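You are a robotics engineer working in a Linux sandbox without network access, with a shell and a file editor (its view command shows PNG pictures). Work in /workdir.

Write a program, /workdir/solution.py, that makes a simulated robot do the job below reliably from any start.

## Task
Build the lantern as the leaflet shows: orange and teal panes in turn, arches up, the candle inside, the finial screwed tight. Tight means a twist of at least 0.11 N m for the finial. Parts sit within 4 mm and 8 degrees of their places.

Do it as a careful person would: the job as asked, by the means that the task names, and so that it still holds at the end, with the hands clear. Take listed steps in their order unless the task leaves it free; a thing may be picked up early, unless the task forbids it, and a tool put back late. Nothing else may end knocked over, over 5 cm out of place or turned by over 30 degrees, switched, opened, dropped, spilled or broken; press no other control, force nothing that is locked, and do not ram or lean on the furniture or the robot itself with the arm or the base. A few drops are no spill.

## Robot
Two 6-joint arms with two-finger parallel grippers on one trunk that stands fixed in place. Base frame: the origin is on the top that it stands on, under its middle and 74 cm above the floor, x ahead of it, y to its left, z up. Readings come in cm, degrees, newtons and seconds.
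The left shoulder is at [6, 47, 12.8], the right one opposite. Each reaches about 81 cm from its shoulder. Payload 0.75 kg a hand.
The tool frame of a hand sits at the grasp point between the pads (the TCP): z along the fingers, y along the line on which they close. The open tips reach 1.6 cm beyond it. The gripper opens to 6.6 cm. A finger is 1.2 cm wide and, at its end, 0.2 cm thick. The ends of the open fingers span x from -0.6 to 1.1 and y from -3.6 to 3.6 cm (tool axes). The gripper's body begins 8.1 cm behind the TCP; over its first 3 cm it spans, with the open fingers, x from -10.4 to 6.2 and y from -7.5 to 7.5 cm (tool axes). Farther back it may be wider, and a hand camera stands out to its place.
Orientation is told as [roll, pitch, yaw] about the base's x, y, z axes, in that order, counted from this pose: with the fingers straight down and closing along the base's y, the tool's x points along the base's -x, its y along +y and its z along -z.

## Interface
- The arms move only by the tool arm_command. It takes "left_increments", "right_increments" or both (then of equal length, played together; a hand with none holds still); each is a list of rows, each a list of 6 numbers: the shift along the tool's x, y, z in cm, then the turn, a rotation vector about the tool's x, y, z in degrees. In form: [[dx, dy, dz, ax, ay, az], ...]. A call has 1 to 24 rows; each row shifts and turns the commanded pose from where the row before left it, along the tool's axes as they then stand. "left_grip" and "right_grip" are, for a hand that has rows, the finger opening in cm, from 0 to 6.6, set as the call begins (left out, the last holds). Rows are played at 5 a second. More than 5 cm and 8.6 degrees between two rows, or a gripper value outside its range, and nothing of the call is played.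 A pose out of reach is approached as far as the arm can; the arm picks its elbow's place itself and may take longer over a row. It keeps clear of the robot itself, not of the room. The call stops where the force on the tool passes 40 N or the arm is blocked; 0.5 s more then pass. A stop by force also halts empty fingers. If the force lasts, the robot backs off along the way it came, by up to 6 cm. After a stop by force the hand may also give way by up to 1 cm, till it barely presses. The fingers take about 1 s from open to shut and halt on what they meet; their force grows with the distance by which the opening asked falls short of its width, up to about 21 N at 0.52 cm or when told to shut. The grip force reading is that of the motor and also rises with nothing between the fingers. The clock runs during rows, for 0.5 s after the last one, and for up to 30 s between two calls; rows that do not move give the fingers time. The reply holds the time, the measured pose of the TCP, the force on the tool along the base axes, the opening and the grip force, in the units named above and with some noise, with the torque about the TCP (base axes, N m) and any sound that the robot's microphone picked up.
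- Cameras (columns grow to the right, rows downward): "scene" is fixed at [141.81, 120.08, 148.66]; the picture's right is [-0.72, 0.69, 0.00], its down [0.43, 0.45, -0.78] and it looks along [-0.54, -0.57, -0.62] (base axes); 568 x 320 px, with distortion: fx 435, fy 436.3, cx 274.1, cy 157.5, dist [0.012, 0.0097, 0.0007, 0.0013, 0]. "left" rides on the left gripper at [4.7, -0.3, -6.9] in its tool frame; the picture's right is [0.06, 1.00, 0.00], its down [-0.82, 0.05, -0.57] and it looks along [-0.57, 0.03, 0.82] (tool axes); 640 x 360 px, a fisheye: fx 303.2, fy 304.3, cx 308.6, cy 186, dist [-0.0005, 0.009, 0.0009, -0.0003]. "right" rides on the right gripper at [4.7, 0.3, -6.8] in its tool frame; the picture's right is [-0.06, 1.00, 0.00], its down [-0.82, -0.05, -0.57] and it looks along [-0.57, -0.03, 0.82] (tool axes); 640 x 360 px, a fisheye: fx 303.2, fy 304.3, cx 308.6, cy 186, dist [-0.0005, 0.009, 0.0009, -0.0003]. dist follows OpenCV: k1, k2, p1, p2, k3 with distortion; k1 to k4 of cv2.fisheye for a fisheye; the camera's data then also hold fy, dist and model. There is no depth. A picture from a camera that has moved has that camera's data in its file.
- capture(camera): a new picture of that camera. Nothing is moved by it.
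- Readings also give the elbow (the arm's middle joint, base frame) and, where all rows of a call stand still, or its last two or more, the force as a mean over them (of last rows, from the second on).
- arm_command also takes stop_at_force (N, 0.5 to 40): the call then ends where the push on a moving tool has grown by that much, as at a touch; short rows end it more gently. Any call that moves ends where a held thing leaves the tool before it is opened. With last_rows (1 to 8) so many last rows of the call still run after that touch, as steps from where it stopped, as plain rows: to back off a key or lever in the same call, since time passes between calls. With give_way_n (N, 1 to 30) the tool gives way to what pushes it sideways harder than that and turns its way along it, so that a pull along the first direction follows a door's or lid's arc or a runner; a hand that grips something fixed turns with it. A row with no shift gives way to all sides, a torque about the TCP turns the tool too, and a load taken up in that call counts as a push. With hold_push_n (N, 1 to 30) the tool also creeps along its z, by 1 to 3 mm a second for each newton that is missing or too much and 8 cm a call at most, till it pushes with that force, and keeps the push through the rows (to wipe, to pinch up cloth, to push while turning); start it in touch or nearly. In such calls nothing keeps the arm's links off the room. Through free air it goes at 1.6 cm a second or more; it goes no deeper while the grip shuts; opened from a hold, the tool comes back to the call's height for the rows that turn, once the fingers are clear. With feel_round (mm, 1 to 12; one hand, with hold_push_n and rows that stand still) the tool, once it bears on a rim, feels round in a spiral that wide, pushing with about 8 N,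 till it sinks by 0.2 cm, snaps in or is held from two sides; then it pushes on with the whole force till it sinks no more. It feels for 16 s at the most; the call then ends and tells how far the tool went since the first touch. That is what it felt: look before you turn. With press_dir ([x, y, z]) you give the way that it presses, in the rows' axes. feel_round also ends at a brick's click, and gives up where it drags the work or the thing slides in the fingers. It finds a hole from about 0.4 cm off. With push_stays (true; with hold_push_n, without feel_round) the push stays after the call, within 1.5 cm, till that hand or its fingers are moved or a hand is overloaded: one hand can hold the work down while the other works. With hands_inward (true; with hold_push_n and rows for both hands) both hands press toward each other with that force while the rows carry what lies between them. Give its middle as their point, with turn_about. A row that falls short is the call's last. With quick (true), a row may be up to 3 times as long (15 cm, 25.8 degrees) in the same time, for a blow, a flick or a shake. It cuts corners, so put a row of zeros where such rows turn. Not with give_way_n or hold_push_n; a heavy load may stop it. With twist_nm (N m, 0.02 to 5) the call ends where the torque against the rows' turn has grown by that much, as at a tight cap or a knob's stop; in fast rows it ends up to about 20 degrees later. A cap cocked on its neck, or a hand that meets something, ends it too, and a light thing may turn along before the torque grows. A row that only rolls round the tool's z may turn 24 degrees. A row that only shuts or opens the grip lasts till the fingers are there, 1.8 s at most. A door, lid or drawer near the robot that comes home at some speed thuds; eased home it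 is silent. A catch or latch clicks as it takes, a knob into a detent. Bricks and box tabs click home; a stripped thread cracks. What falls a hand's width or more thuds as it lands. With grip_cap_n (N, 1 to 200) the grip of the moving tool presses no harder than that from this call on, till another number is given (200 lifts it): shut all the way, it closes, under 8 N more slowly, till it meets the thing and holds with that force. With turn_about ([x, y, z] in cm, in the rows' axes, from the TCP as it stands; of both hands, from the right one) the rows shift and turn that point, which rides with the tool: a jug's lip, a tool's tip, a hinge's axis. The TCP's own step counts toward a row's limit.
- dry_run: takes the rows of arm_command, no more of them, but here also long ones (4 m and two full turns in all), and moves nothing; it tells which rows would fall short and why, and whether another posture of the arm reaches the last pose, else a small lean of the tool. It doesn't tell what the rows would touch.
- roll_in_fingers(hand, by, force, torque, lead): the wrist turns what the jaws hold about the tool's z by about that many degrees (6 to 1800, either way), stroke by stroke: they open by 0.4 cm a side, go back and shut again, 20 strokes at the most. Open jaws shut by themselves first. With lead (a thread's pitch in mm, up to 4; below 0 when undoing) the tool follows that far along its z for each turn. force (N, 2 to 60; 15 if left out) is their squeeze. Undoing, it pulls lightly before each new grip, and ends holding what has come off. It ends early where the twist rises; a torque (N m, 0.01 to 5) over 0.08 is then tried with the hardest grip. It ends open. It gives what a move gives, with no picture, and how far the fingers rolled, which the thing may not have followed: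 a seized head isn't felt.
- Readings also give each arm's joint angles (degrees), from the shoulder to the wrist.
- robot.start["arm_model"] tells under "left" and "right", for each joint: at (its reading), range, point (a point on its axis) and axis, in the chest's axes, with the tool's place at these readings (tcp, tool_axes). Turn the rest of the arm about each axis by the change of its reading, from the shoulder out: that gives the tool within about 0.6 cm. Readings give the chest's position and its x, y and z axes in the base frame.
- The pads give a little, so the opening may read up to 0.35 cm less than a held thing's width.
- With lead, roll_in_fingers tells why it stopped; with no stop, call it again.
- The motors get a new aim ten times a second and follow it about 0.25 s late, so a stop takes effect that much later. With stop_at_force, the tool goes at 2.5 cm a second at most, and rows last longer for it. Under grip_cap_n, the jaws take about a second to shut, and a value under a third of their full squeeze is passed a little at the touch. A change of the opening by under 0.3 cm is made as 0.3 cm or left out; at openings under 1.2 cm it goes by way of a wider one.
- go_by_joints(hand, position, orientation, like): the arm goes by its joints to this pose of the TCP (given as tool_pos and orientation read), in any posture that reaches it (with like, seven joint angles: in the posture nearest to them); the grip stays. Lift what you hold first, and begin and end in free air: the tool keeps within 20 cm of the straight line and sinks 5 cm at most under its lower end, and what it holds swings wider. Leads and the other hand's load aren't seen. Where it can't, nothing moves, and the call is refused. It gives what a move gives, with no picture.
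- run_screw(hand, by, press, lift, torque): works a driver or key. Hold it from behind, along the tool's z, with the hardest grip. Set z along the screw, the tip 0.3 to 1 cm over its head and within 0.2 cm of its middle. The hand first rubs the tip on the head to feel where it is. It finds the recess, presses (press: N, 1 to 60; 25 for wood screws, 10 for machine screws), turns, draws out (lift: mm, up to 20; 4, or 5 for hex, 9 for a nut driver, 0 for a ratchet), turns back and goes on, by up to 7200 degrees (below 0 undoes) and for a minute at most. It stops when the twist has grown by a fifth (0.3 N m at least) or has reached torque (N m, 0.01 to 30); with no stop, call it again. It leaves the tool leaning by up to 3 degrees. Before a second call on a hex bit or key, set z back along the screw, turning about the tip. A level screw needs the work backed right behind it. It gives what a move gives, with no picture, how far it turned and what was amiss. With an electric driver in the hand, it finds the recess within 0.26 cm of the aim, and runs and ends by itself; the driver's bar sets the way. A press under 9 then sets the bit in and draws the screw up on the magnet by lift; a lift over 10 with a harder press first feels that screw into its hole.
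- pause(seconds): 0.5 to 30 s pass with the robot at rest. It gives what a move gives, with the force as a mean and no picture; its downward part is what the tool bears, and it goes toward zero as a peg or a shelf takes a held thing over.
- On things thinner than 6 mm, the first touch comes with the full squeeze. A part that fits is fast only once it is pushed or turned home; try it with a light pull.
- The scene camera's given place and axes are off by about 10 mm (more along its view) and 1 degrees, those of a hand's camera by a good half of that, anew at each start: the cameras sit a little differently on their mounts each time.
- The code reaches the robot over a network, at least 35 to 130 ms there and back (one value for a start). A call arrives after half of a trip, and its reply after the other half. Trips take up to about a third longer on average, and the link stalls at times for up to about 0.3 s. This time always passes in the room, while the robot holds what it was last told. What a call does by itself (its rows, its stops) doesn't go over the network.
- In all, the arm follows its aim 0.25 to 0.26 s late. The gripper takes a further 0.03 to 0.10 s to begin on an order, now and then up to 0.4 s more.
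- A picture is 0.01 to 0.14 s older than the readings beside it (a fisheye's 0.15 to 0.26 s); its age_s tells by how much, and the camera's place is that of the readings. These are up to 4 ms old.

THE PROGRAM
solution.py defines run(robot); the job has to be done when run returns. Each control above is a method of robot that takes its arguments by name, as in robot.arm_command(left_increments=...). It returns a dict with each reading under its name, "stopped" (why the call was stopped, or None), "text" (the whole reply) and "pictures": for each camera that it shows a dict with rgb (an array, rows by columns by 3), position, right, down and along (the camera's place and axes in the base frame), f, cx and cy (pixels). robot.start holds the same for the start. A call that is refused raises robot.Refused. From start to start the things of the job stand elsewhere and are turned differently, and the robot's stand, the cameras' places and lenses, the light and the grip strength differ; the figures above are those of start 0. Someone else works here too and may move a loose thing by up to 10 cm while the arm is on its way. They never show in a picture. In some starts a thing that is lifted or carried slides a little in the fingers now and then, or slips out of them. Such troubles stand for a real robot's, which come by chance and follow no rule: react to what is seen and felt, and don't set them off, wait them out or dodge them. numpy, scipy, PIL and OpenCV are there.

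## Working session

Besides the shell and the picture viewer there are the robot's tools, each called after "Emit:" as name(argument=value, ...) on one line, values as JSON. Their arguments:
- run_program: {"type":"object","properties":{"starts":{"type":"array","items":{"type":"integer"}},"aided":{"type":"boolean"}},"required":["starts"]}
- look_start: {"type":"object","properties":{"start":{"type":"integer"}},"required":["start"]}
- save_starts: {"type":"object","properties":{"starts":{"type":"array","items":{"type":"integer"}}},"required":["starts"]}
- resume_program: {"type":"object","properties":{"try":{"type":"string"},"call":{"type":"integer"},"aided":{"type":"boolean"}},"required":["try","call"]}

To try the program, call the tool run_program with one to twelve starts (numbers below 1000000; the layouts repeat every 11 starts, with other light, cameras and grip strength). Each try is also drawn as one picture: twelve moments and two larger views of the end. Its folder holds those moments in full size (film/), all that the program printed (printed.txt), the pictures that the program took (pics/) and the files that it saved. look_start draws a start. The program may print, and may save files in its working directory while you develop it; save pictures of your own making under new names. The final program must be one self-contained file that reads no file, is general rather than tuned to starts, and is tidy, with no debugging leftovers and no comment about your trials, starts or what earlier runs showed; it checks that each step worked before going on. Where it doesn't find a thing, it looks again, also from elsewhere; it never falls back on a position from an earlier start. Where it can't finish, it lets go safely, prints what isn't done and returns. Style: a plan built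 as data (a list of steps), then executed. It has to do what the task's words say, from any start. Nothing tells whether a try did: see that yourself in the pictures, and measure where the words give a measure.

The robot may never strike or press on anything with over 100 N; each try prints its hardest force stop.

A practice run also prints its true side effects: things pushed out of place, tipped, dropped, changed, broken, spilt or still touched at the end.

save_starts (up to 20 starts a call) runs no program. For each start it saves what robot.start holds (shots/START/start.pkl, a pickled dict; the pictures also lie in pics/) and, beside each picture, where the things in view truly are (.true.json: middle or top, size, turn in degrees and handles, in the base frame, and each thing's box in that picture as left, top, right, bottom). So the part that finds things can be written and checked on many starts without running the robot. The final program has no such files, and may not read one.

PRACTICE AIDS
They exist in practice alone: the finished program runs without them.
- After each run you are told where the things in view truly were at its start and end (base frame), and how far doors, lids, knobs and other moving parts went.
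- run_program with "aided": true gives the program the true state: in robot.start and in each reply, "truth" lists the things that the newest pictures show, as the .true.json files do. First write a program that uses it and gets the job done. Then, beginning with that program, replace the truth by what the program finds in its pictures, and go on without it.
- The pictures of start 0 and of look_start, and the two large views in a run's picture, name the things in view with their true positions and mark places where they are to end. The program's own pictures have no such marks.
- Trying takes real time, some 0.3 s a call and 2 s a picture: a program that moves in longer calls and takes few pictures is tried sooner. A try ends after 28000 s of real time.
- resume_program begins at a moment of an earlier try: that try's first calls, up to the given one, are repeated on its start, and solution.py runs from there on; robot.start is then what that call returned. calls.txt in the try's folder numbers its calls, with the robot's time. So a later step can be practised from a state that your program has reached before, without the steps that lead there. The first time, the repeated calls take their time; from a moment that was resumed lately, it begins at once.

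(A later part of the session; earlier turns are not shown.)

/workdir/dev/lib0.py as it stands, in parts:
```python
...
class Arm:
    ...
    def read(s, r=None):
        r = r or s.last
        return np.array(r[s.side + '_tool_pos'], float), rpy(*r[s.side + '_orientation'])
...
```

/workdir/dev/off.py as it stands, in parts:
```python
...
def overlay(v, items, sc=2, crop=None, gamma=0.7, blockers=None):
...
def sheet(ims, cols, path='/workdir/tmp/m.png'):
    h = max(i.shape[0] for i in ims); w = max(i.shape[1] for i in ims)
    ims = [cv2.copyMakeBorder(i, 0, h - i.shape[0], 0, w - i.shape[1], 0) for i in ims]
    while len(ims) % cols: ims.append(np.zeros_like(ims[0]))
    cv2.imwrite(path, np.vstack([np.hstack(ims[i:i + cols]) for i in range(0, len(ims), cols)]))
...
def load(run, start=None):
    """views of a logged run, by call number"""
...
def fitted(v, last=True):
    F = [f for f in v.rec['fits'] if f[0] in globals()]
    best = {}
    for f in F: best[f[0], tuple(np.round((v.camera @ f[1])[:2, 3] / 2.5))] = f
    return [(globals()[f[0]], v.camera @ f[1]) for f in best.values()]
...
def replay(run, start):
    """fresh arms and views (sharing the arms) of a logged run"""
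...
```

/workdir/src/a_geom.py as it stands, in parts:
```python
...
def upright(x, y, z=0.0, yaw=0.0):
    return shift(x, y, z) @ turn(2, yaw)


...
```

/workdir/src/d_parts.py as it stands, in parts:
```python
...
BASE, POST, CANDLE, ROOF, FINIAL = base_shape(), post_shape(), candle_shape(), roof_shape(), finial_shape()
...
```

```bash
cd /workdir; cat dev/log.py dev/off.py dev/t_find.py dev/e21.py; echo ------; cat dev/e11.py; echo ------; cat dev/e12.py
```

```text
# ---- development harness ----
import pickle, copy, traceback, time
np.set_printoptions(suppress=True, precision=2, linewidth=170)
LOG = dict(calls=[], views=[], states=[])
class Proxy:
    def __init__(s, robot, first=0): s._r, s.n, s.last = robot, first, robot.start; s.start, s.Refused = robot.start, robot.Refused
    def __getattr__(s, name):
        def call(**kw):
            r = getattr(s._r, name)(**kw); s.n += 1
            LOG['calls'].append((s.n, name, kw, {k: v for k, v in r.items() if k != 'pictures'}))
            s.last = r
            return r
        return call
_init, _fit = View.__init__, View.fit
def _init2(self, picture, arm):
    _init(self, picture, arm)
    self.rec = dict(n=getattr(arm.robot, 'n', 0), side=arm.side, q=self.q, width=self.width, errors=arm.errors.copy(), eye=arm.eye.copy(), fits=[], shoulder=arm.shoulder,
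                    pic={k: v for k, v in picture.items() if k != 'rgb'}, truth=getattr(arm.robot, 'last', {}).get('truth'))
    LOG['views'].append(self.rec)
def _fit2(self, shape, T, *a, **k):
    f = _fit(self, shape, T, *a, **k)
    name = [n for n, s in globals().items() if s is shape]
    self.rec['fits'].append((name[0] if name else getattr(shape, 'name', None), inverse(self.camera) @ f.pose, f.share, f.count))
    return f
View.__init__, View.fit = _init2, _fit2
def dump(): pickle.dump(LOG, open('log.pkl', 'wb'))
def _plain(o, memo):
    if isinstance(o, (Arm, Thing, Builder)):
        if id(o) not in memo:
            memo[id(o)] = d = {'__cls': type(o).__name__}; d.update({k: _plain(v, memo) for k, v in o.__dict__.items()})
        return memo[id(o)]
    if isinstance(o, Proxy): return '__robot'
    if isinstance(o, (Shape, Kind)): return '__g' + [n for n, g in globals().items() if g is o][0]
    if isinstance(o, (list, tuple)): return type(o)(_plain(x, memo) for x in o)
    if isinstance(o, dict): return {k: _plain(v, memo) for k, v in o.items() if k != 'pictures'}
    if isinstance(o, View): return None
    return o
def _rich(o, memo, robot):
    if isinstance(o, dict) and '__cls' in o:
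        if id(o) not in memo:
            c = globals()[o['__cls']]; memo[id(o)] = x = c.__new__(c); x.__dict__.update({k: _rich(v, memo, robot) for k, v in o.items() if k != '__cls'})
        return memo[id(o)]
    if isinstance(o, str) and o == '__robot': return robot
    if isinstance(o, str) and o.startswith('__g'): return globals()[o[3:]]
    if isinstance(o, (list, tuple)): return type(o)(_rich(x, memo, robot) for x in o)
    if isinstance(o, dict): return {k: _rich(v, memo, robot) for k, v in o.items()}
    return o
def save(b, tag):
    LOG['states'].append((b.robot.n, tag, pickle.dumps(_plain(b, {})))); print('== state', b.robot.n, tag, 't=%.0f' % b.arms[0].reply['time'])
def restore(robot, run, n):
    import glob
    S = pickle.load(open(glob.glob('/workdir/runs/%03d_*/log.pkl' % run)[0], 'rb'))['states']; robot.n = n
    return _rich(pickle.loads([s for s in S if s[0] == n][-1][2]), {}, robot)
def truth(b, name, near=99):
    return [(t['centre'], t['yaw'], t['tilt'], t['foot_top_z']) for t in b.robot.last.get('truth', []) if name in t['name'] and abs(t['centre'][1]) < near]
def extra(arm): return [l for l in arm.reply['text'].split('\n') if not l.startswith(('left_', 'right_', 'time', 'chest', 'left joints', 'right joints'))]
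def run(robot):
    robot = Proxy(robot); LOG['start'] = dict(robot.start, pictures={k: {a: c for a, c in p.items() if a != 'rgb'} for k, p in robot.start['pictures'].items()})
    try: main(robot)
    except Exception: print(traceback.format_exc()[-900:])
    finally: dump()
import os
if os.path.exists('/workdir/tmp/m.png'): os.remove('/workdir/tmp/m.png')
import glob, pickle, copy, json, sys, os
for _f in sorted(glob.glob('/workdir/src/[a-y]_*.py')): exec(compile(open(_f).read(), _f, 'exec'))
np.set_printoptions(suppress=True, precision=3, linewidth=160)
class FakeRobot:
    def __init__(s, start): s.start = start
def shots(n): return pickle.load(open('/workdir/shots/%d/start.pkl' % n, 'rb'))
def old_views(run, start):
    rb = FakeRobot(shots(start)); arms = {s: Arm(rb, s) for s in ('left', 'right')}; V = {}
    for n, r in pickle.load(open('/workdir/runs/%s/log.pkl' % run, 'rb')):
        side = list(r['pictures'])[0]; arms[side].take(r['move']); V[n] = View(r['pictures'][side], arms[side]); V[n].truth = r.get('truth')
    return arms, V
def overlay(v, items, sc=2, crop=None, gamma=0.7, blockers=None):
    im = cv2.resize(np.clip(255 * (v.rgb[:, :, ::-1] / 255.) ** gamma, 0, 255).astype(np.uint8), None, fx=sc, fy=sc, interpolation=cv2.INTER_CUBIC)
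    allp = []
    for (shape, T), col in zip(items, [(0, 255, 0), (255, 0, 255), (255, 255, 0), (0, 0, 255)] * 9):
        E = v.visible(shape, T, v.fingers if blockers is None else blockers); uv = v.project(apply(T, E[:, :3])); allp.append(uv)
        for u in uv: cv2.circle(im, tuple(int(x) for x in ((u + .5) * sc - .5) * 16), 13, col, -1, cv2.LINE_AA, 4)
    if crop is not None:
        if len(crop) == 2:
            c = (np.vstack(allp).min(0) + np.vstack(allp).max(0)) / 2 if len(np.vstack(allp)) else np.array([320, 180])
            x0 = int(np.clip(c[0] - crop[0] / 2, 0, 640 - crop[0])); y0 = int(np.clip(c[1] - crop[1] / 2, 0, 360 - crop[1])); crop = (x0, y0, x0 + crop[0], y0 + crop[1])
        im = im[int(crop[1] * sc):int(crop[1] * sc) + int((crop[3] - crop[1]) * sc), int(crop[0] * sc):int(crop[0] * sc) + int((crop[2] - crop[0]) * sc)]
    return im
def sheet(ims, cols, path='/workdir/tmp/m.png'):
    h = max(i.shape[0] for i in ims); w = max(i.shape[1] for i in ims)
    ims = [cv2.copyMakeBorder(i, 0, h - i.shape[0], 0, w - i.shape[1], 0) for i in ims]
    while len(ims) % cols: ims.append(np.zeros_like(ims[0]))
    cv2.imwrite(path, np.vstack([np.hstack(ims[i:i + cols]) for i in range(0, len(ims), cols)]))
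def cal_views():
    arms, V = old_views('005_start4', 4)
    for s, (e, eye) in pickle.load(open('/workdir/tmp/cal4.pkl', 'rb')).items(): arms[s].errors, arms[s].eye = e, eye
    for v in V.values(): v.locate()
    return arms, V
def zoom(v, point, w, h, sc, items=(), gamma=0.7):
    c = v.project(np.array(point, float)); x0 = int(np.clip(c[0] - w / 2, 0, 640 - w)); y0 = int(np.clip(c[1] - h / 2, 0, 360 - h))
    return overlay(v, items, sc, (x0, y0, x0 + w, y0 + h), gamma)
def load(run, start=None):
    """views of a logged run, by call number"""
    run = glob.glob('/workdir/runs/%03d_start%s' % (run, '*' if start is None else start))[0]; L = pickle.load(open(run + '/log.pkl', 'rb')); rb = FakeRobot(shots(0))
    if L.get('start') and 'arm_model' in L['start'] and L['start']['pictures']: rb = FakeRobot(L['start'])
    L['dir'] = run
    caps = [c[0] for c in L['calls'] if c[1] == 'capture']; allf = sorted(glob.glob(run + '/pics/*.png'), key=lambda f: int(os.path.basename(f).split('_')[0]))
    files = dict(zip(caps, allf[len(allf) - len(caps):]))
    class VS(dict):
        def __missing__(s, n):
            r = recs[n]; a = Arm(rb, r['side']); a.q, a.width, a.errors, a.eye = r['q'], r['width'], r['errors'], r['eye']
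            if 'shoulder' in r: a.shoulder = r['shoulder']
            v = View(dict(r['pic'], rgb=cv2.imread(files[n] if n in files else '%s/pics/000_%s.png' % (run, r['side']))[:, :, ::-1].copy()), a); v.rec = r; s[n] = v
            return v
    recs = {r['n']: r for r in L['views']}; V = VS(); V.ns = sorted(recs); V.recs = recs
    return L, V
def fitted(v, last=True):
    F = [f for f in v.rec['fits'] if f[0] in globals()]
    best = {}
    for f in F: best[f[0], tuple(np.round((v.camera @ f[1])[:2, 3] / 2.5))] = f
    return [(globals()[f[0]], v.camera @ f[1]) for f in best.values()]
def show(V, ns, cols=2, sc=1.25, crop=None, fits=True):
    ims = []
    for n in ns:
        im = overlay(V[n], fitted(V[n]) if fits else [], sc, crop).copy()
        cv2.putText(im, '%d ' % n + ' '.join('%s %.2f' % (f[0], f[2]) for f in V[n].rec['fits'][-3:]), (3, 14), 0, 0.45, (0, 255, 255), 1); ims.append(im)
    sheet(ims, cols)

def replay(run, start):
    """fresh arms and views (sharing the arms) of a logged run"""
    L, V = load(run, start); b = Builder(FakeRobot(L['start'])); arms = {a.side: a for a in b.arms}; out = []
    for r in L['views']:
        a = arms[r['side']]; a.q, a.width = r['q'], r['width']
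        rgb = V[r['n']].rgb if r['n'] else cv2.imread('%s/pics/000_%s.png' % (L['dir'], r['side']))[:, :, ::-1].copy()
        v = View(dict(r['pic'], rgb=rgb), a); v.rec = r; out.append(v)
    tr = {}
    for r in L['views']:
        for t in r['truth'] or []: tr[t['name'], round(t['centre'][0]), round(t['centre'][1])] = t
    return b, out, list(tr.values())
exec(open('/workdir/dev/off.py').read())
import time
VERB=len(sys.argv)>2
if not VERB: note=lambda *a:0
def true_poses(tr):
    g=lambda n:[t for t in tr if n in t['name']]; out={}
    for name,key in (('base','lantern base'),('candle','candle'),('roof','roof'),('finial','finial')):
        t=g(key)[-1]; out[name]=np.r_[t['centre'][:2],t['yaw']]
    P=g('lantern post'); out['post block']=np.r_[np.mean([t['centre'][:2] for t in P],0),P[0]['yaw']]
    P=g('e pane')+g('l pane'); out['pane rack']=np.r_[np.mean([t['centre'][:2] for t in P],0),P[0]['yaw']]
    return out
for st in eval(sys.argv[1]):
    b,W,tr=replay(28,st); TP=true_poses(tr); t0=time.time(); S=[]; line='%d'%st
    for A in b.arms:
        vs=[v for v in W if v.arm is A]; f=calibrate_eye(A,vs[:6]); line+=' eye%d'%len(f)
        sh,fits=find(b.base,vs[5:6],(6,-16),(30,16),MAST.solids); line+=' b%.2f'%sh; base=fits[0][1].pose; base=upright(*base[:2,3],0,yaw_of(base))
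        for v in vs[6:]:
            f=v.search(BASE,base,changes((2.5,.25),(2.5,.25),(1,.5),yaw=(4,2)),[2,2,2,4,4,4],blur=2.5,keep=2)
            if f.share>.6: S.append((v,'base',f))
    P,r=calibrate_joints(S); line+=' n%d cost%.0f'%(len(S),r.cost); b.base.pose=P['base']
    for v in W: v.locate()
    SV=W[2:7]+W[13:18]
    for thing in (b.rack,b.block,b.roof,b.finial,b.candle):
        sh,fits=max((find(thing,[v for v in SV if v.arm is A],(-8,min(0,-46*A.sign)),(42,max(0,-46*A.sign)),b.solids()) for A in b.arms),key=lambda r:r[0])
        T=max(fits,key=lambda f:f[1].count)[1].pose; thing.pose=upright(*T[:2,3],0,yaw_of(T)); t=TP[thing.name]
        line+=' | %s %.2f %.1f %d'%(thing.name[-4:],sh,np.hypot(*(T[:2,3]-t[:2])),wrap(yaw_of(T)-t[2],thing.symmetry or 1))
    print(line,[table_end([v for v in SV if v.arm is A],A.sign) for A in b.arms],'%.0fs'%(time.time()-t0),flush=True)
def main(robot):
    b = Builder(robot); L, R = b.arms
    for A in (L, R): View(robot.start['pictures'][A.side], A)
    for A in sorted(b.arms, key=lambda a: -abs(a.pose[1, 3])): b.park(A)
    for A in (R, L):
        s = A.sign; base = None
        for x, y, yaw in [(10, 30, 90), (14, 24, 135), (18, 24, 180), (30, 24, 180), (30, 6, 180)]:
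            A.travel(hand_pose(x, -s * y, 27, s * yaw, 15), 22, still=1); b.look(A)
            base = base or truth(b, 'lantern base')
        for yaw, d, z in [(140, 4, 17), (140, 2, 10), (70, 5, 17), (70, 2, 10), (0, 2, 10), (0, 4, 17)]:
            c = base[0][0] - polar(d, yaw * s)
            A.travel(hand_pose(c[0], c[1], z, yaw * s), 10, still=1); b.look(A)
        b.park(A)
------
def hold(v, shape, held, sigma, blockers=()):
    f = v.fit(shape, v.hand @ held, sigma, blockers)
    return inverse(v.hand) @ f.pose, f
def insert(b, A, kind, held, seat, sigma, tries=5):
    shape, depth, base = kind.shape, kind.depth, b.base
    at = lambda z: base.pose @ seat @ shift(z=z) @ inverse(held)
    err = lambda: to_vector(inverse(base.pose @ seat) @ A.pose @ held)
    A.travel(at(depth + 0.8), TALLEST + 1 + kind.grip_height, still=1)
    for k in range(tries):
        v = b.look(A); old = held
        held, f = hold(v, shape, held, sigma)
        g = v.fit(BASE, base.pose, [.5, .5, .15, .4, .4, 1], base.solids(.05, False) + moved_solids(f.pose, shape.solids, .1))
        print('  held %.2f' % f.share, to_vector(inverse(old) @ held), 'base %.2f %d' % (g.share, g.count), to_vector(inverse(base.pose) @ g.pose)); base.pose = g.pose
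        n = b.robot.n; A.settle(at(depth + 0.3), held[:3, 3], 0.05, 0.12, 5); print('  settled', b.robot.n - n, err())
        A.move(at(depth - 0.6), pace=0.4, learn=0); e = err(); print('  peck', e, extra(A))
        if e[2] < depth - 0.3:
            A.move(at(-0.6), pace=0.6, learn=0, still=1); print('  down', err(), A.reply[A.side + '_wrist_force'], extra(A))
            v = b.look(A); h, f = hold(v, shape, held, sigma); g = v.fit(BASE, base.pose, [.5, .5, .15, .4, .4, 1], base.solids(.05, False) + moved_solids(f.pose, shape.solids, .1))
            print('  seen', to_vector(inverse(g.pose @ seat) @ f.pose), 'slip', to_vector(inverse(held) @ h))
            return held
        A.move(at(depth + .5), still=1)
    raise Trouble('no')
def main(robot):
    b = Builder(robot); L, R = b.arms; R.room = ROOM_IN_THE_OPEN
    base = upright(19.5, 3.9, 0, -113); S = []
    b.block.pose, b.rack.pose, b.candle.pose = upright(8.3, 25.5, 0, -7), upright(1.55, -19.25, 0, -7), upright(20, 26.4)
    b.roof.pose, b.finial.pose = upright(21.1, -26.2, 0, -100), upright(30.4, 29.4)
    for A in (L, R): calibrate_eye(A, [View(robot.start['pictures'][A.side], A)])
    for A in (L, R): b.park(A)
    for A in (R, L):
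        s = A.sign
        for yaw, d, z in [(0, 4, 14), (70, 2, 7), (140, 4, 14), (140, 2, 7), (70, 5, 15), (0, 2, 7)]:
            c = base[:3, 3] - polar(d, yaw * s)
            A.travel(hand_pose(c[0], c[1], z, yaw * s), 7, still=1); v = b.look(A)
            f = v.search(BASE, base, changes((2, .25), (2, .25), (1, .5), yaw=(4, 2)), [2, 2, 2, 4, 4, 4], blur=2.5, keep=1); S.append((v, 'base', f))
        if A is R: b.park(A)
    P, r = calibrate_joints(S); base = P['base']
    A = L; yaw = -60
    G = hand_pose(0, 0, 1.2, yaw - yaw_of(base))
    A.travel(base @ shift(z=2) @ G, 7, grip=6); A.settle(base @ shift(z=2) @ G); A.move(base @ G, pace=1); print(A.grip(0))
    goal = upright(16.5, -2.0, 0, -103)
    A.move(goal @ G, pace=1, learn=0)
    print(to_vector(A.pose @ inverse(G))); A.relax(); print(to_vector(A.pose @ inverse(G)))
    b.base.pose = A.pose @ inverse(G); A.grip(6.2); print(to_vector(A.pose @ inverse(G)))
    A.move(shift(z=8) @ A.pose, still=1); b.refit(b.look(A), b.base, [1, 1, 1, 2, 2, 4], 2)
    save(b, 'base')
    seats = [upright(0, 0, .8, y) for y in range(0, 360, 30)]
    held, seat = b.fetch(A, b.candle, None, CANDLE_KIND, seats)
    insert(b, A, CANDLE_KIND, held, seat, [.2, .2, .1, 1, 1, .01]); A.grip(5); b.base.parts['candle'] = CANDLE, seat
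    save(b, 'candle')
    far = lambda T: -np.linalg.norm(T[:2, 3] - A.shoulder[:2])
    for k in sorted(range(6), key=lambda k: far(b.base.pose @ SOCKETS[k])):
        i = min(b.block.parts, key=lambda i: far(b.block.pose @ BLOCK_SEATS[i]))
        held, seat = b.fetch(A, b.block, i, POST_KIND, [SOCKETS[k] @ turn(2, 120 * j) for j in range(3)])
        insert(b, A, POST_KIND, held, seat, [.3, .3, .3, 2, 2, 5]); A.grip(3.4); b.base.parts['post', k] = POST, seat
        A.move(shift(z=5) @ A.pose, still=1); v = b.look(A); f = v.fit(POST, b.base.pose @ seat, [.1, .1, .1, 2, 2, 5]); print('  after', f.share, to_vector(inverse(b.base.pose @ seat) @ f.pose))
        save(b, 'post%d' % k)
    print(truth(b, 'post', 10))
------
def hold(v, shape, held, sigma, blockers=()):
    f = v.fit(shape, v.hand @ held, sigma, blockers)
    return inverse(v.hand) @ f.pose, f
def insert(b, A, kind, held, seat, sigma, tries=5):
    shape, depth, base = kind.shape, kind.depth, b.base
    at = lambda z: base.pose @ seat @ shift(z=z) @ inverse(held)
    err = lambda: to_vector(inverse(base.pose @ seat) @ A.pose @ held)
    A.travel(at(depth + 0.8), TALLEST + 1 + kind.grip_height, still=1)
    for k in range(tries):
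        v = b.look(A); old = held
        held, f = hold(v, shape, held, sigma)
        g = v.fit(BASE, base.pose, [.5, .5, .15, .4, .4, 1], base.solids(.05, False) + moved_solids(f.pose, shape.solids, .1))
        print('  held %.2f' % f.share, to_vector(inverse(old) @ held), 'base %.2f %d' % (g.share, g.count), to_vector(inverse(base.pose) @ g.pose)); base.pose = g.pose
        n = b.robot.n; A.settle(at(depth + 0.3), held[:3, 3], 0.05, 0.12, 5); print('  settled', b.robot.n - n, err())
        A.move(at(depth - 0.6), pace=0.4, learn=0); e = err(); print('  peck', e, extra(A))
        if e[2] < depth - 0.3:
            A.move(at(-0.6), pace=0.6, learn=0, still=1); print('  down', err(), A.reply[A.side + '_wrist_force'], extra(A))
            v = b.look(A); h, f = hold(v, shape, held, sigma); g = v.fit(BASE, base.pose, [.5, .5, .15, .4, .4, 1], base.solids(.05, False) + moved_solids(f.pose, shape.solids, .1))
            print('  seen', to_vector(inverse(g.pose @ seat) @ f.pose), 'slip', to_vector(inverse(held) @ h))
            return held
        A.move(at(depth + .5), still=1)
    raise Trouble('no')
def main(robot):
    b = restore(robot, 17, 60); L, R = b.arms; A = L
    A.move(shift(z=6) @ A.pose)
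    far = lambda T: -np.linalg.norm(T[:2, 3] - A.shoulder[:2])
    for k in sorted(range(6), key=lambda k: far(b.base.pose @ SOCKETS[k])):
        i = min(b.block.parts, key=lambda i: far(b.block.pose @ BLOCK_SEATS[i]))
        held, seat = b.fetch(A, b.block, i, POST_KIND, [SOCKETS[k] @ turn(2, 120 * j) for j in range(3)])
        insert(b, A, POST_KIND, held, seat, [.3, .3, .3, 2, 2, 5]); A.relax(); A.grip(3.4); b.base.parts['post', k] = POST, seat
        A.move(shift(z=5) @ A.pose, still=1); v = b.look(A); f = v.fit(POST, b.base.pose @ seat, [.1, .1, .1, 2, 2, 5]); print('  after %.2f' % f.share, to_vector(inverse(b.base.pose @ seat) @ f.pose))
        save(b, 'post%d' % k)
    print(truth(b, 'post', 10))
```

```bash
cd /workdir; cat dev/e15.py; echo ------; cat dev/e18.py; echo -----; cat dev/e19.py; echo ----; cat dev/e20.py
```

```text
def hold(v, shape, held, sigma, blockers=()):
    f = v.fit(shape, v.hand @ held, sigma, blockers)
    return inverse(v.hand) @ f.pose, f
def put_pane(b, A, held, seat, travel=True):
    base = b.base
    at = lambda z: base.pose @ seat @ shift(z=z) @ inverse(held)
    def err():
        E = inverse(base.pose @ seat) @ A.pose @ held
        return np.r_[E[0, 3], apply(E, [[2.85, 0, 0], [-2.85, 0, 0]])[:, 1], E[2, 3] - 11, to_vector(E)[3:5]]
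    if travel: A.travel(at(11.8), TALLEST + 1 + 7.2, still=1)
    for k in range(5):
        if not travel: break
        v = b.look(A); old = held
        held, f = hold(v, PANE, held, [.3, .1, .3, 1, 2, 1])
        g = v.fit(base.shape(), base.pose, [.5, .5, .15, .4, .4, 1], moved_solids(f.pose, PANE.solids, .05))
        print('  held %.2f' % f.share, to_vector(inverse(old) @ held), 'base %.2f %d' % (g.share, g.count), to_vector(inverse(base.pose) @ g.pose)); base.pose = g.pose
        n = b.robot.n; A.settle(at(11.3), held[:3, 3], 0.06, 0.15, 4); print('  settled', b.robot.n - n, err())
        A.move(at(10.4), pace=0.4, learn=0); print('  peck', err(), extra(A))
        if err()[3] < -0.3: break
        A.move(at(11.6), still=1)
    A.move(at(-0.3), pace=1.2, learn=0, still=1); print('  down', err(), A.reply['right_wrist_force'], extra(A))
    A.relax(); A.grip(1.4); A.move(shift(z=6) @ A.pose, still=1); v = b.look(A)
    f = v.fit(PANE, base.pose @ seat, [.1, .1, .3, .5, .5, 1], base.solids(0.02)); print('  after %.2f' % f.share, to_vector(inverse(base.pose @ seat) @ f.pose))
def main(robot):
    b = restore(robot, 20, 185); L, R = b.arms; A = R
    far = lambda T: -np.linalg.norm(T[:2, 3] - A.shoulder[:2])
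    k0 = min(range(6), key=lambda k: far(b.base.pose @ SLOTS[k]))
    put_pane(b, A, b.held, b.seat); b.base.parts['pane', k0] = PANE, b.seat
    for k in (2, 4, 1, 5, 3):
        k = (k + k0) % 6
        i = max(b.rack.parts, key=lambda i: (b.rack.pose @ RACK_SEATS[i])[1, 3])
        held, seat = b.fetch(A, b.rack, i, PANE_KIND, [SLOTS[k] @ turn(2, 180 * j) for j in range(2)])
        put_pane(b, A, held, seat); b.base.parts['pane', k] = PANE, seat
        save(b, 'pane%d' % k)
    print(truth(b, 'pane'))
------
def hold(v, shape, held, sigma, blockers=()):
    f = v.fit(shape, v.hand @ held, sigma, blockers)
    return inverse(v.hand) @ f.pose, f
def main(robot):
    b = restore(robot, 19, 175); L, R = b.arms; A = b.arm_for(b.roof)
    for k in range(6): b.base.parts['post', k] = POST, SOCKETS[k]
    base = b.base; ROOF_KIND.pitches = FINIAL_KIND.pitches = (0,)
    seats = [upright(0, 0, 12.4, 60 * j) for j in range(6)]
    grasp, seat = b.choose_grasp(A, b.roof, None, ROOF_KIND, seats)
    A.travel(base.pose @ seat @ shift(z=2) @ grasp, 16, still=1, grip=5); b.refit(b.look(A), base)
    held, seat = b.fetch(A, b.roof, None, ROOF_KIND, seats)
    at = lambda z: base.pose @ seat @ shift(z=z) @ inverse(held)
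    err = lambda: to_vector(inverse(base.pose @ seat) @ A.pose @ held)
    A.travel(at(2.2), 21.5, still=1); v = b.look(A); held, f = hold(v, ROOF, held, [.3, .3, .3, 3, 3, 3])
    A.settle(at(1.7), held[:3, 3], 0.06, 0.3, 4); print('settled', err())
    for z in (0.6, -0.2, -0.9):
        A.move(at(z), pace=0.4, learn=0, still=1); print('roof', z, err(), extra(A))
    A.relax(); A.grip(5); A.move(shift(z=3) @ A.pose, still=1); v = b.look(A); f = v.search(ROOF, base.pose @ seat, changes(z=(1, .2)), [.5, .5, 1, 3, 3, 3])
    print('after', f.share, to_vector(inverse(base.pose @ seat) @ f.pose), truth(b, 'roof'))
    seat = upright(0, 0, (inverse(base.pose) @ f.pose)[2, 3], yaw_of(seat)); base.parts['roof'] = ROOF, seat; top = seat[2, 3] + COLLAR_TOP
    b.headroom = 23
    A = b.arm_for(b.finial); save(b, 'roof')
    held, seat = b.fetch(A, b.finial, None, FINIAL_KIND, [upright(0, 0, top, y) for y in range(0, 360, 30)])
    A.travel(at(1.6), 23, still=1); v = b.look(A); h, f = hold(v, FINIAL, held, [.2, .2, .2, 2, 2, .01]); print(f.share, to_vector(inverse(held) @ h)); held = h
    g = v.search(base.shape(), base.pose, changes((.8, .2), (.8, .2)), [1, 1, 1, 2, 2, 2], moved_solids(f.pose, FINIAL.solids, .05)); print(g.share, g.count, to_vector(inverse(base.pose) @ g.pose)); base.pose = g.pose
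    A.settle(at(1.1), held[:3, 3], 0.05, 0.3, 5); print('settled', err())
    for z in (0.3, -0.3):
        A.move(at(z), pace=0.4, learn=0, still=1); print('finial', z, err(), extra(A))
    v = b.look(A); print(truth(b, 'finial'), A.q)
    b.held, b.seat = held, seat; save(b, 'finial')
    for k in range(2):
        r = robot.roll_in_fingers(hand='left', by=720, force=15, torque=0.15, lead=1.25); A.take(r); print(err(), A.q, extra(A)); b.look(A); print(truth(b, 'finial'))
-----
def main(robot):
    b = restore(robot, 25, 212); L, R = b.arms; A = L; base = b.base; held, seat = b.held, b.seat
    err = lambda: to_vector(inverse(base.pose @ seat) @ A.pose @ held)[:3]
    def spin(to, step, **o):
        aim = A.aim.copy(); n = int(abs(to - aim[5]) / step) + 1
        return A.play([np.r_[aim[:5], s] for s in np.linspace(aim[5], to, n + 1)[1:]], **o)
    A.move(shift(z=-0.2) @ A.pose, learn=0)
    for k in range(8):
        ok = spin(-150, 7.5, twist_nm=0.15)
        print(k, ok, A.q[5], A.reply['left_torque'], err(), extra(A)); b.look(A); print('  ', truth(b, 'finial'), truth(b, 'roof'))
        if not ok: break
        A.grip(3.8); spin(150, 7.7)
        P = A.pose; P[:3, 3] = apply(base.pose @ seat, [0, 0, 0.8]) + P[:3, 0] * 0.25; A.settle(P, across=.1, along=.3, tries=3); A.grip(0)
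        held = inverse(A.pose) @ base.pose @ seat; print('  w', A.width)
    save(b, 'tight')
    for k in range(6):
        spin(A.aim[5] - 2, 1); print(A.aim[5], A.q[5], A.reply['left_torque'], extra(A))
    b.look(A); print('  ', truth(b, 'finial'), truth(b, 'roof'))
----
def main(robot):
    b = restore(robot, 26, 272); L, R = b.arms; A = L
    def spin(to, step, **o):
        aim = A.aim.copy(); n = int(abs(to - aim[5]) / step) + 1
        return A.play([np.r_[aim[:5], s] for s in np.linspace(aim[5], to, n + 1)[1:]], **o)
    print(A.q)
    for k in range(12):
        spin(A.aim[5] - 4, 1); print(A.aim[5].round(1), A.q[5].round(1), A.reply['left_torque'][2], A.reply['left_grip_force'], extra(A))
        if k % 4 == 3: b.look(A); print('  ', truth(b, 'finial'), truth(b, 'roof'))
    print(A.reply['text'])
```

```bash
cd /workdir; (time python dev/t_find.py "[110,111,113,114]" > tmp/f1.txt 2>&1) & (time python dev/t_find.py "[115,116,118,119,120]" > tmp/f2.txt 2>&1); wait; cat tmp/f1.txt tmp/f2.txt | grep -v "^  find"
```

```text
110 eye6 b0.88 eye6 b0.90 n12 cost31 | rack 0.75 0.2 0 | lock 0.80 1.1 -1 | roof 0.82 0.2 0 | nial 0.92 1.3 0 | ndle 0.74 1.2 0 [np.float64(56.0), np.float64(61.25)] 40s
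111 eye6 b0.90 eye6 b0.94 n12 cost13 | rack 0.67 0.8 1 | lock 0.79 0.1 0 | roof 0.82 0.8 1 | nial 0.92 0.5 0 | ndle 0.82 0.3 0 [np.float64(56.0), np.float64(62.5)] 42s
113 eye6 b0.93 eye6 b0.88 n12 cost13 | rack 0.73 0.9 0 | lock 0.76 0.5 0 | roof 0.83 0.7 0 | nial 0.95 1.0 0 | ndle 0.75 0.8 0 [np.float64(61.875), np.float64(55.875)] 44s
114 eye6 b0.94 eye6 b0.92 n12 cost29 | rack 0.70 1.1 0 | lock 0.78 0.6 0 | roof 0.85 1.0 0 | nial 0.91 0.6 0 | ndle 0.75 0.7 0 [np.float64(62.125), np.float64(54.875)] 42s
115 eye6 b0.95 eye5 b0.90 n12 cost32 | rack 0.69 1.2 0 | lock 0.75 0.7 -1 | roof 0.82 1.2 0 | nial 0.95 0.2 0 | ndle 0.87 0.4 0 [np.float64(62.375), np.float64(56.25)] 46s
116 eye6 b0.91 eye6 b0.91 n12 cost35 | rack 0.71 0.9 0 | lock 0.69 1.6 0 | roof 0.85 0.6 0 | nial 0.31 50.1 0 | ndle 0.70 0.8 0 [np.float64(56.125), np.float64(63.25)] 41s
118 eye6 b0.70 eye6 b0.86 n12 cost31 | rack 0.80 1.0 0 | lock 0.77 0.5 0 | roof 0.87 1.0 0 | nial 0.95 0.7 0 | ndle 0.75 0.6 0 [np.float64(55.5), np.float64(62.25)] 41s
119 eye6 b0.95 eye6 b0.91 n12 cost26 | rack 0.74 0.8 0 | lock 0.78 0.7 0 | roof 0.84 0.7 0 | nial 0.93 1.5 0 | ndle 0.81 0.9 0 [np.float64(55.25), np.float64(60.75)] 42s
120 eye6 b0.76 eye6 b0.95 n12 cost21 | rack 0.75 0.4 0 | lock 0.81 1.2 0 | roof 0.84 0.3 0 | nial 0.93 0.8 0 | ndle 0.81 1.2 0 [np.float64(56.25), np.float64(61.75)] 40s
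real	2m51.675s
user	2m40.787s
sys	0m8.037s

real	3m33.793s
user	3m25.666s
sys	0m9.599s
```

```bash
cd /workdir; python dev/t_find.py "[116]" v 2>&1 | tail -22; cat > tmp/t.py <<'E'
exec(open('/workdir/dev/off.py').read())
b,W,tr=replay(28,116)
print([(t['name'],t['centre']) for t in tr if 'finial' in t['name'] or 'candle' in t['name']])
t=[t for t in tr if 'finial' in t['name']][-1]
SV=W[2:7]+W[13:18]
sheet([overlay(v,[(FINIAL,upright(*t['centre'][:2]))],0.8) for v in SV[:5]+SV[5:6]],3)
E
python tmp/t.py
```

```text
  find base [(np.float64(0.91), array([16., -4.])), (np.float64(0.38), array([15.6, -1.6])), (np.float64(0.38), array([13.2, -2. ]))]
  find base [(np.float64(0.91), array([14.8, -4.8]))]
  find pane rack [(np.float64(0.71), array([20.4, 19.2])), (np.float64(0.63), array([20.4, 16.8])), (np.float64(0.6), array([20.4, 21.6]))]
  find pane rack [(np.float64(0.33), array([ 23.6, -28.4])), (np.float64(0.3), array([ 24.4, -26. ])), (np.float64(0.32), array([ 22.8, -30.8])), (np.float64(0.31), array([ 25.2, -30.8])), (np.float64(0.26), array([ 24.8, -23.6]))]
  find post block [(np.float64(0.11), array([ 6. , 21.6])), (np.float64(0.1), array([ 3.6, 21.6])), (np.float64(0.13), array([ 8.4, 21.6])), (np.float64(0.09), array([ 5.2, 19.2])), (np.float64(0.16), array([ 6., 24.])), (np.float64(0.12), array([ 6. , 21.6])), (np.float64(0.1), array([ 3.6, 21.6])), (np.float64(0.13), array([ 8.4, 21.6])), (np.float64(0.11), array([ 5.2, 19.2])), (np.float64(0.15), array([ 6., 24.]))]
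  find post block [(np.float64(0.69), array([ 24. , -28.8])), (np.float64(0.43), array([ 23.2, -31.2])), (np.float64(0.59), array([ 24. , -26.4])), (np.float64(0.47), array([ 24. , -28.8])), (np.float64(0.37), array([ 23.2, -31.2])), (np.float64(0.41), array([ 24. , -26.4]))]
  find roof [(np.float64(0.85), array([ 5.6, 21.6])), (np.float64(0.19), array([ 5.6, 19.2])), (np.float64(0.19), array([ 5.6, 24. ]))]
  find roof []
  find finial [(np.float64(0.31), array([41.6,  4. ])), (np.float64(0.3), array([41.6, 33.2])), (np.float64(0.25), array([41.6, 19.6])), (np.float64(0.31), array([41.6, 30.8]))]
  find finial [(np.float64(0.27), array([ 41.6, -17.6]))]
  find candle [(np.float64(0.33), array([ 2.8, 38.8])), (np.float64(0.13), array([15.2, 42.8])), (np.float64(0.32), array([ 0.4, 40.8])), (np.float64(0.25), array([19.2,  6.4]))]
  find candle [(np.float64(0.7), array([ 12.8, -25.6])), (np.float64(0.37), array([  4. , -38.8])), (np.float64(0.29), array([ 17.2, -37.2])), (np.float64(0.2), array([ 28.8, -32.4]))]
  ends [np.float64(56.25), np.float64(56.0)]
  ends [np.float64(63.25)]
116 eye6 b0.91 eye6 b0.91 n12 cost35 | rack 0.71 0.9 0 | lock 0.69 1.6 0 | roof 0.85 0.6 0 | nial 0.31 50.1 0 | ndle 0.70 0.8 0 [np.float64(56.125), np.float64(63.25)] 50s
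[('battery candle', [11.1, -25.3, 3.9]), ('finial', [1.5, -27.3, 1.9])]
```

View /workdir/tmp/m.png

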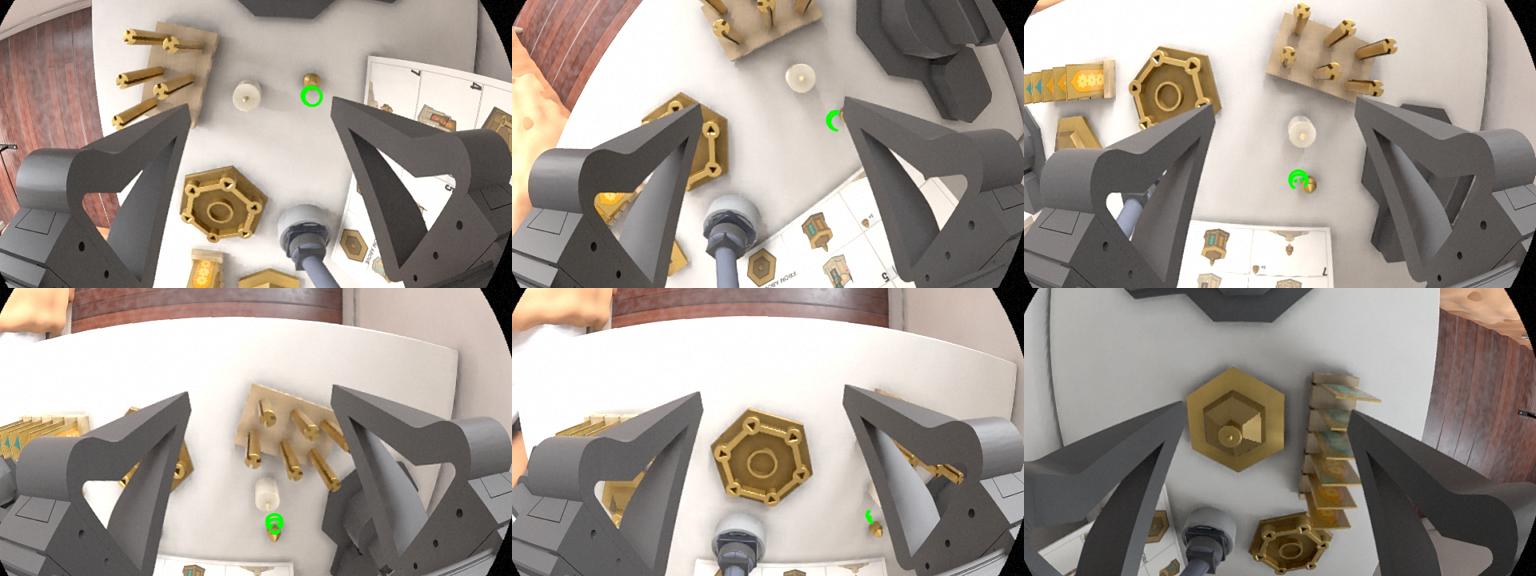

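```bash
cd /workdir
cat > tmp/t.py <<'E'
exec(open('/workdir/dev/off.py').read())
import glob
for st in range(110,121):
    L=pickle.load(open('/workdir/runs/028_start%d/log.pkl'%st,'rb')); tr={}
    for t in L['start']['truth']: tr[t['name'], round(t['centre'][0]), round(t['centre'][1])] = t
    for r in L['views']:
        for t in r['truth'] or []: tr[t['name'], round(t['centre'][0]), round(t['centre'][1])] = t
    tr=list(tr.values()); g=lambda n:[t for t in tr if n in t['name']]
    f=lambda n:'%s(%.0f,%.0f)'%(n[-4:],*np.mean([t['centre'][:2] for t in g(n)],0)) if g(n) else '-'
    print(st%11,np.round(L['start']['pictures']['scene']['position']),f('lantern base'),round(g('lantern base')[0]['yaw']%60),f('candle'),f('finial'),f('roof'),f('lantern post'),sorted({round(t['yaw']) for t in g('lantern post')}),f(' pane'),sorted({round(t['yaw']) for t in g('l pane')}),f('leaflet'))
print({t['name'] for t in tr})
E
python tmp/t.py; ls runs/025_start4 runs/025_start4/film; ls start0 start0/pics
```

```text
0 [62. 35. 90.] base(18,-4) 44 ndle(11,-21) nial(17,-33) roof(6,23) post(28,-28) [161] pane(27,25) [-173] -
1 [ 33.  23. 105.] base(17,-2) 56 ndle(13,-24) nial(3,-29) roof(3,20) post(25,-25) [169] pane(29,26) [-160] -
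2 [81. 88. 86.] base(15,-7) 26 ndle(-2,-15) nial(5,-31) roof(2,24) post(26,-27) [151] pane(28,20) [158] -
3 [-44. -97. 143.] base(15,4) 31 ndle(27,23) nial(33,26) roof(30,-23) post(8,24) [17] pane(2,-19) [-14] -
4 [-61. -85.  97.] base(20,4) 7 ndle(20,26) nial(30,29) roof(21,-26) post(8,25) [-7] pane(2,-19) [-7] -
5 [-73. -74.  94.] base(18,3) 57 ndle(31,23) nial(14,33) roof(23,-20) post(4,27) [-6] pane(3,-24) [-12] -
6 [ 34. -10. 103.] base(16,-4) 15 ndle(11,-25) nial(2,-27) roof(5,22) post(22,-28) [164] pane(20,19) [179] -
7 [ 35.  18. 110.] base(18,3) 56 ndle(-2,-8) nial(3,-15) roof(6,26) post(24,-22) [151] pane(30,29) [166] -
8 [ 34.   4. 103.] base(19,-1) 34 ndle(1,-17) nial(6,-34) roof(9,24) post(21,-24) [154] pane(27,22) [-165] -
9 [72. 51. 80.] base(15,-6) 32 ndle(7,-24) nial(2,-34) roof(8,15) post(21,-34) [-149] pane(25,19) [161] -
10 [ 51.  62. 120.] base(20,-4) 12 ndle(5,-21) nial(13,-33) roof(3,21) post(24,-29) [143] pane(26,21) [167] -
{'lantern base', 'battery candle', 'teal pane', 'lantern post', 'finial', 'pane rack', 'orange pane', 'lantern roof'}
runs/025_start4:
calls.txt
film
film.png
log.pkl
pics
printed.txt
solution.py

runs/025_start4/film:
00_261s.png
01_275s.png
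02_275s.png
03_290s.png
04_290s.png
05_310s.png
06_310s.png
07_347s.png
08_347s.png
09_373s.png
10_373s.png
11_373s.png
start0:
pics

start0/pics:
000_left.json
000_left.png
000_right.json
000_right.png
000_scene.json
000_scene.png
```

View /workdir/runs/025_start4/film.png

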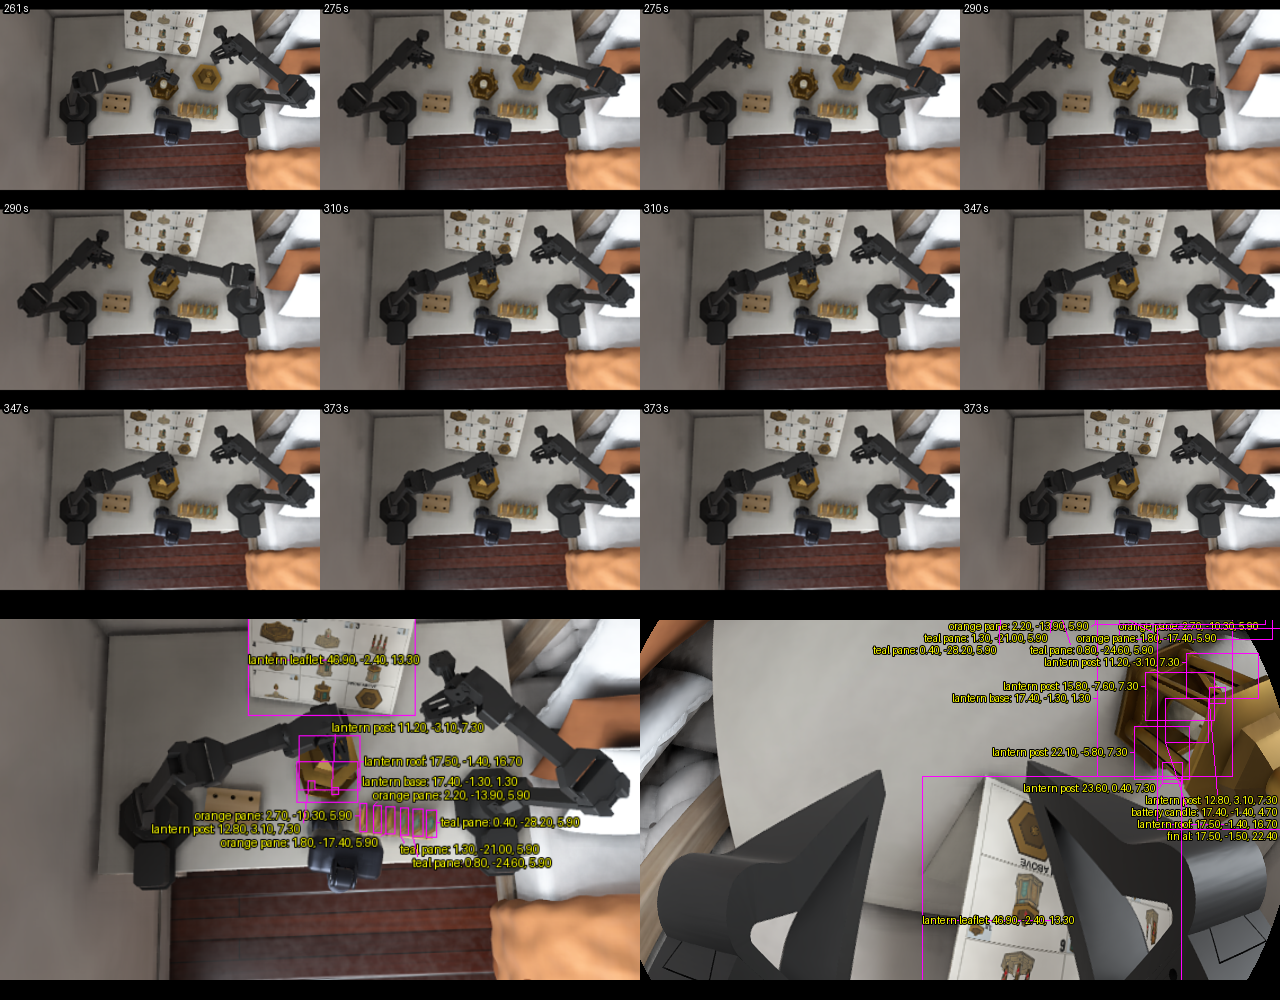

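```bash
cd /workdir; cat > tmp/t.py <<'E'
exec(open('/workdir/dev/off.py').read())
L,V=load(22)
print([(n,[f[0] for f in V.recs[n]['fits']][-2:]) for n in V.ns])
ns=[n for n in V.ns if [f[0] for f in V.recs[n]['fits']]==['PANE',None]]
ims=[]
for n in ns[:4]:
    v=V[n]; ims.append(overlay(v,[],2.2,(230,0,400,360))); ims.append(overlay(v,fitted(v)[:1],2.2,(230,0,400,360)))
sheet(ims[:2]+ims[2::2],5)
E
python tmp/t.py | cut -c1-600
```

```text
[(187, ['PANE', None]), (197, ['PANE']), (199, [None, 'PANE']), (206, ['PANE', None]), (216, ['PANE']), (218, [None, 'PANE']), (224, ['PANE', None]), (234, ['PANE']), (237, [None, 'PANE']), (244, ['PANE', None]), (254, ['PANE']), (257, [None, 'PANE']), (263, ['PANE', None]), (273, ['PANE']), (275, [None, 'PANE']), (280, ['PANE', None]), (290, ['PANE'])]
```

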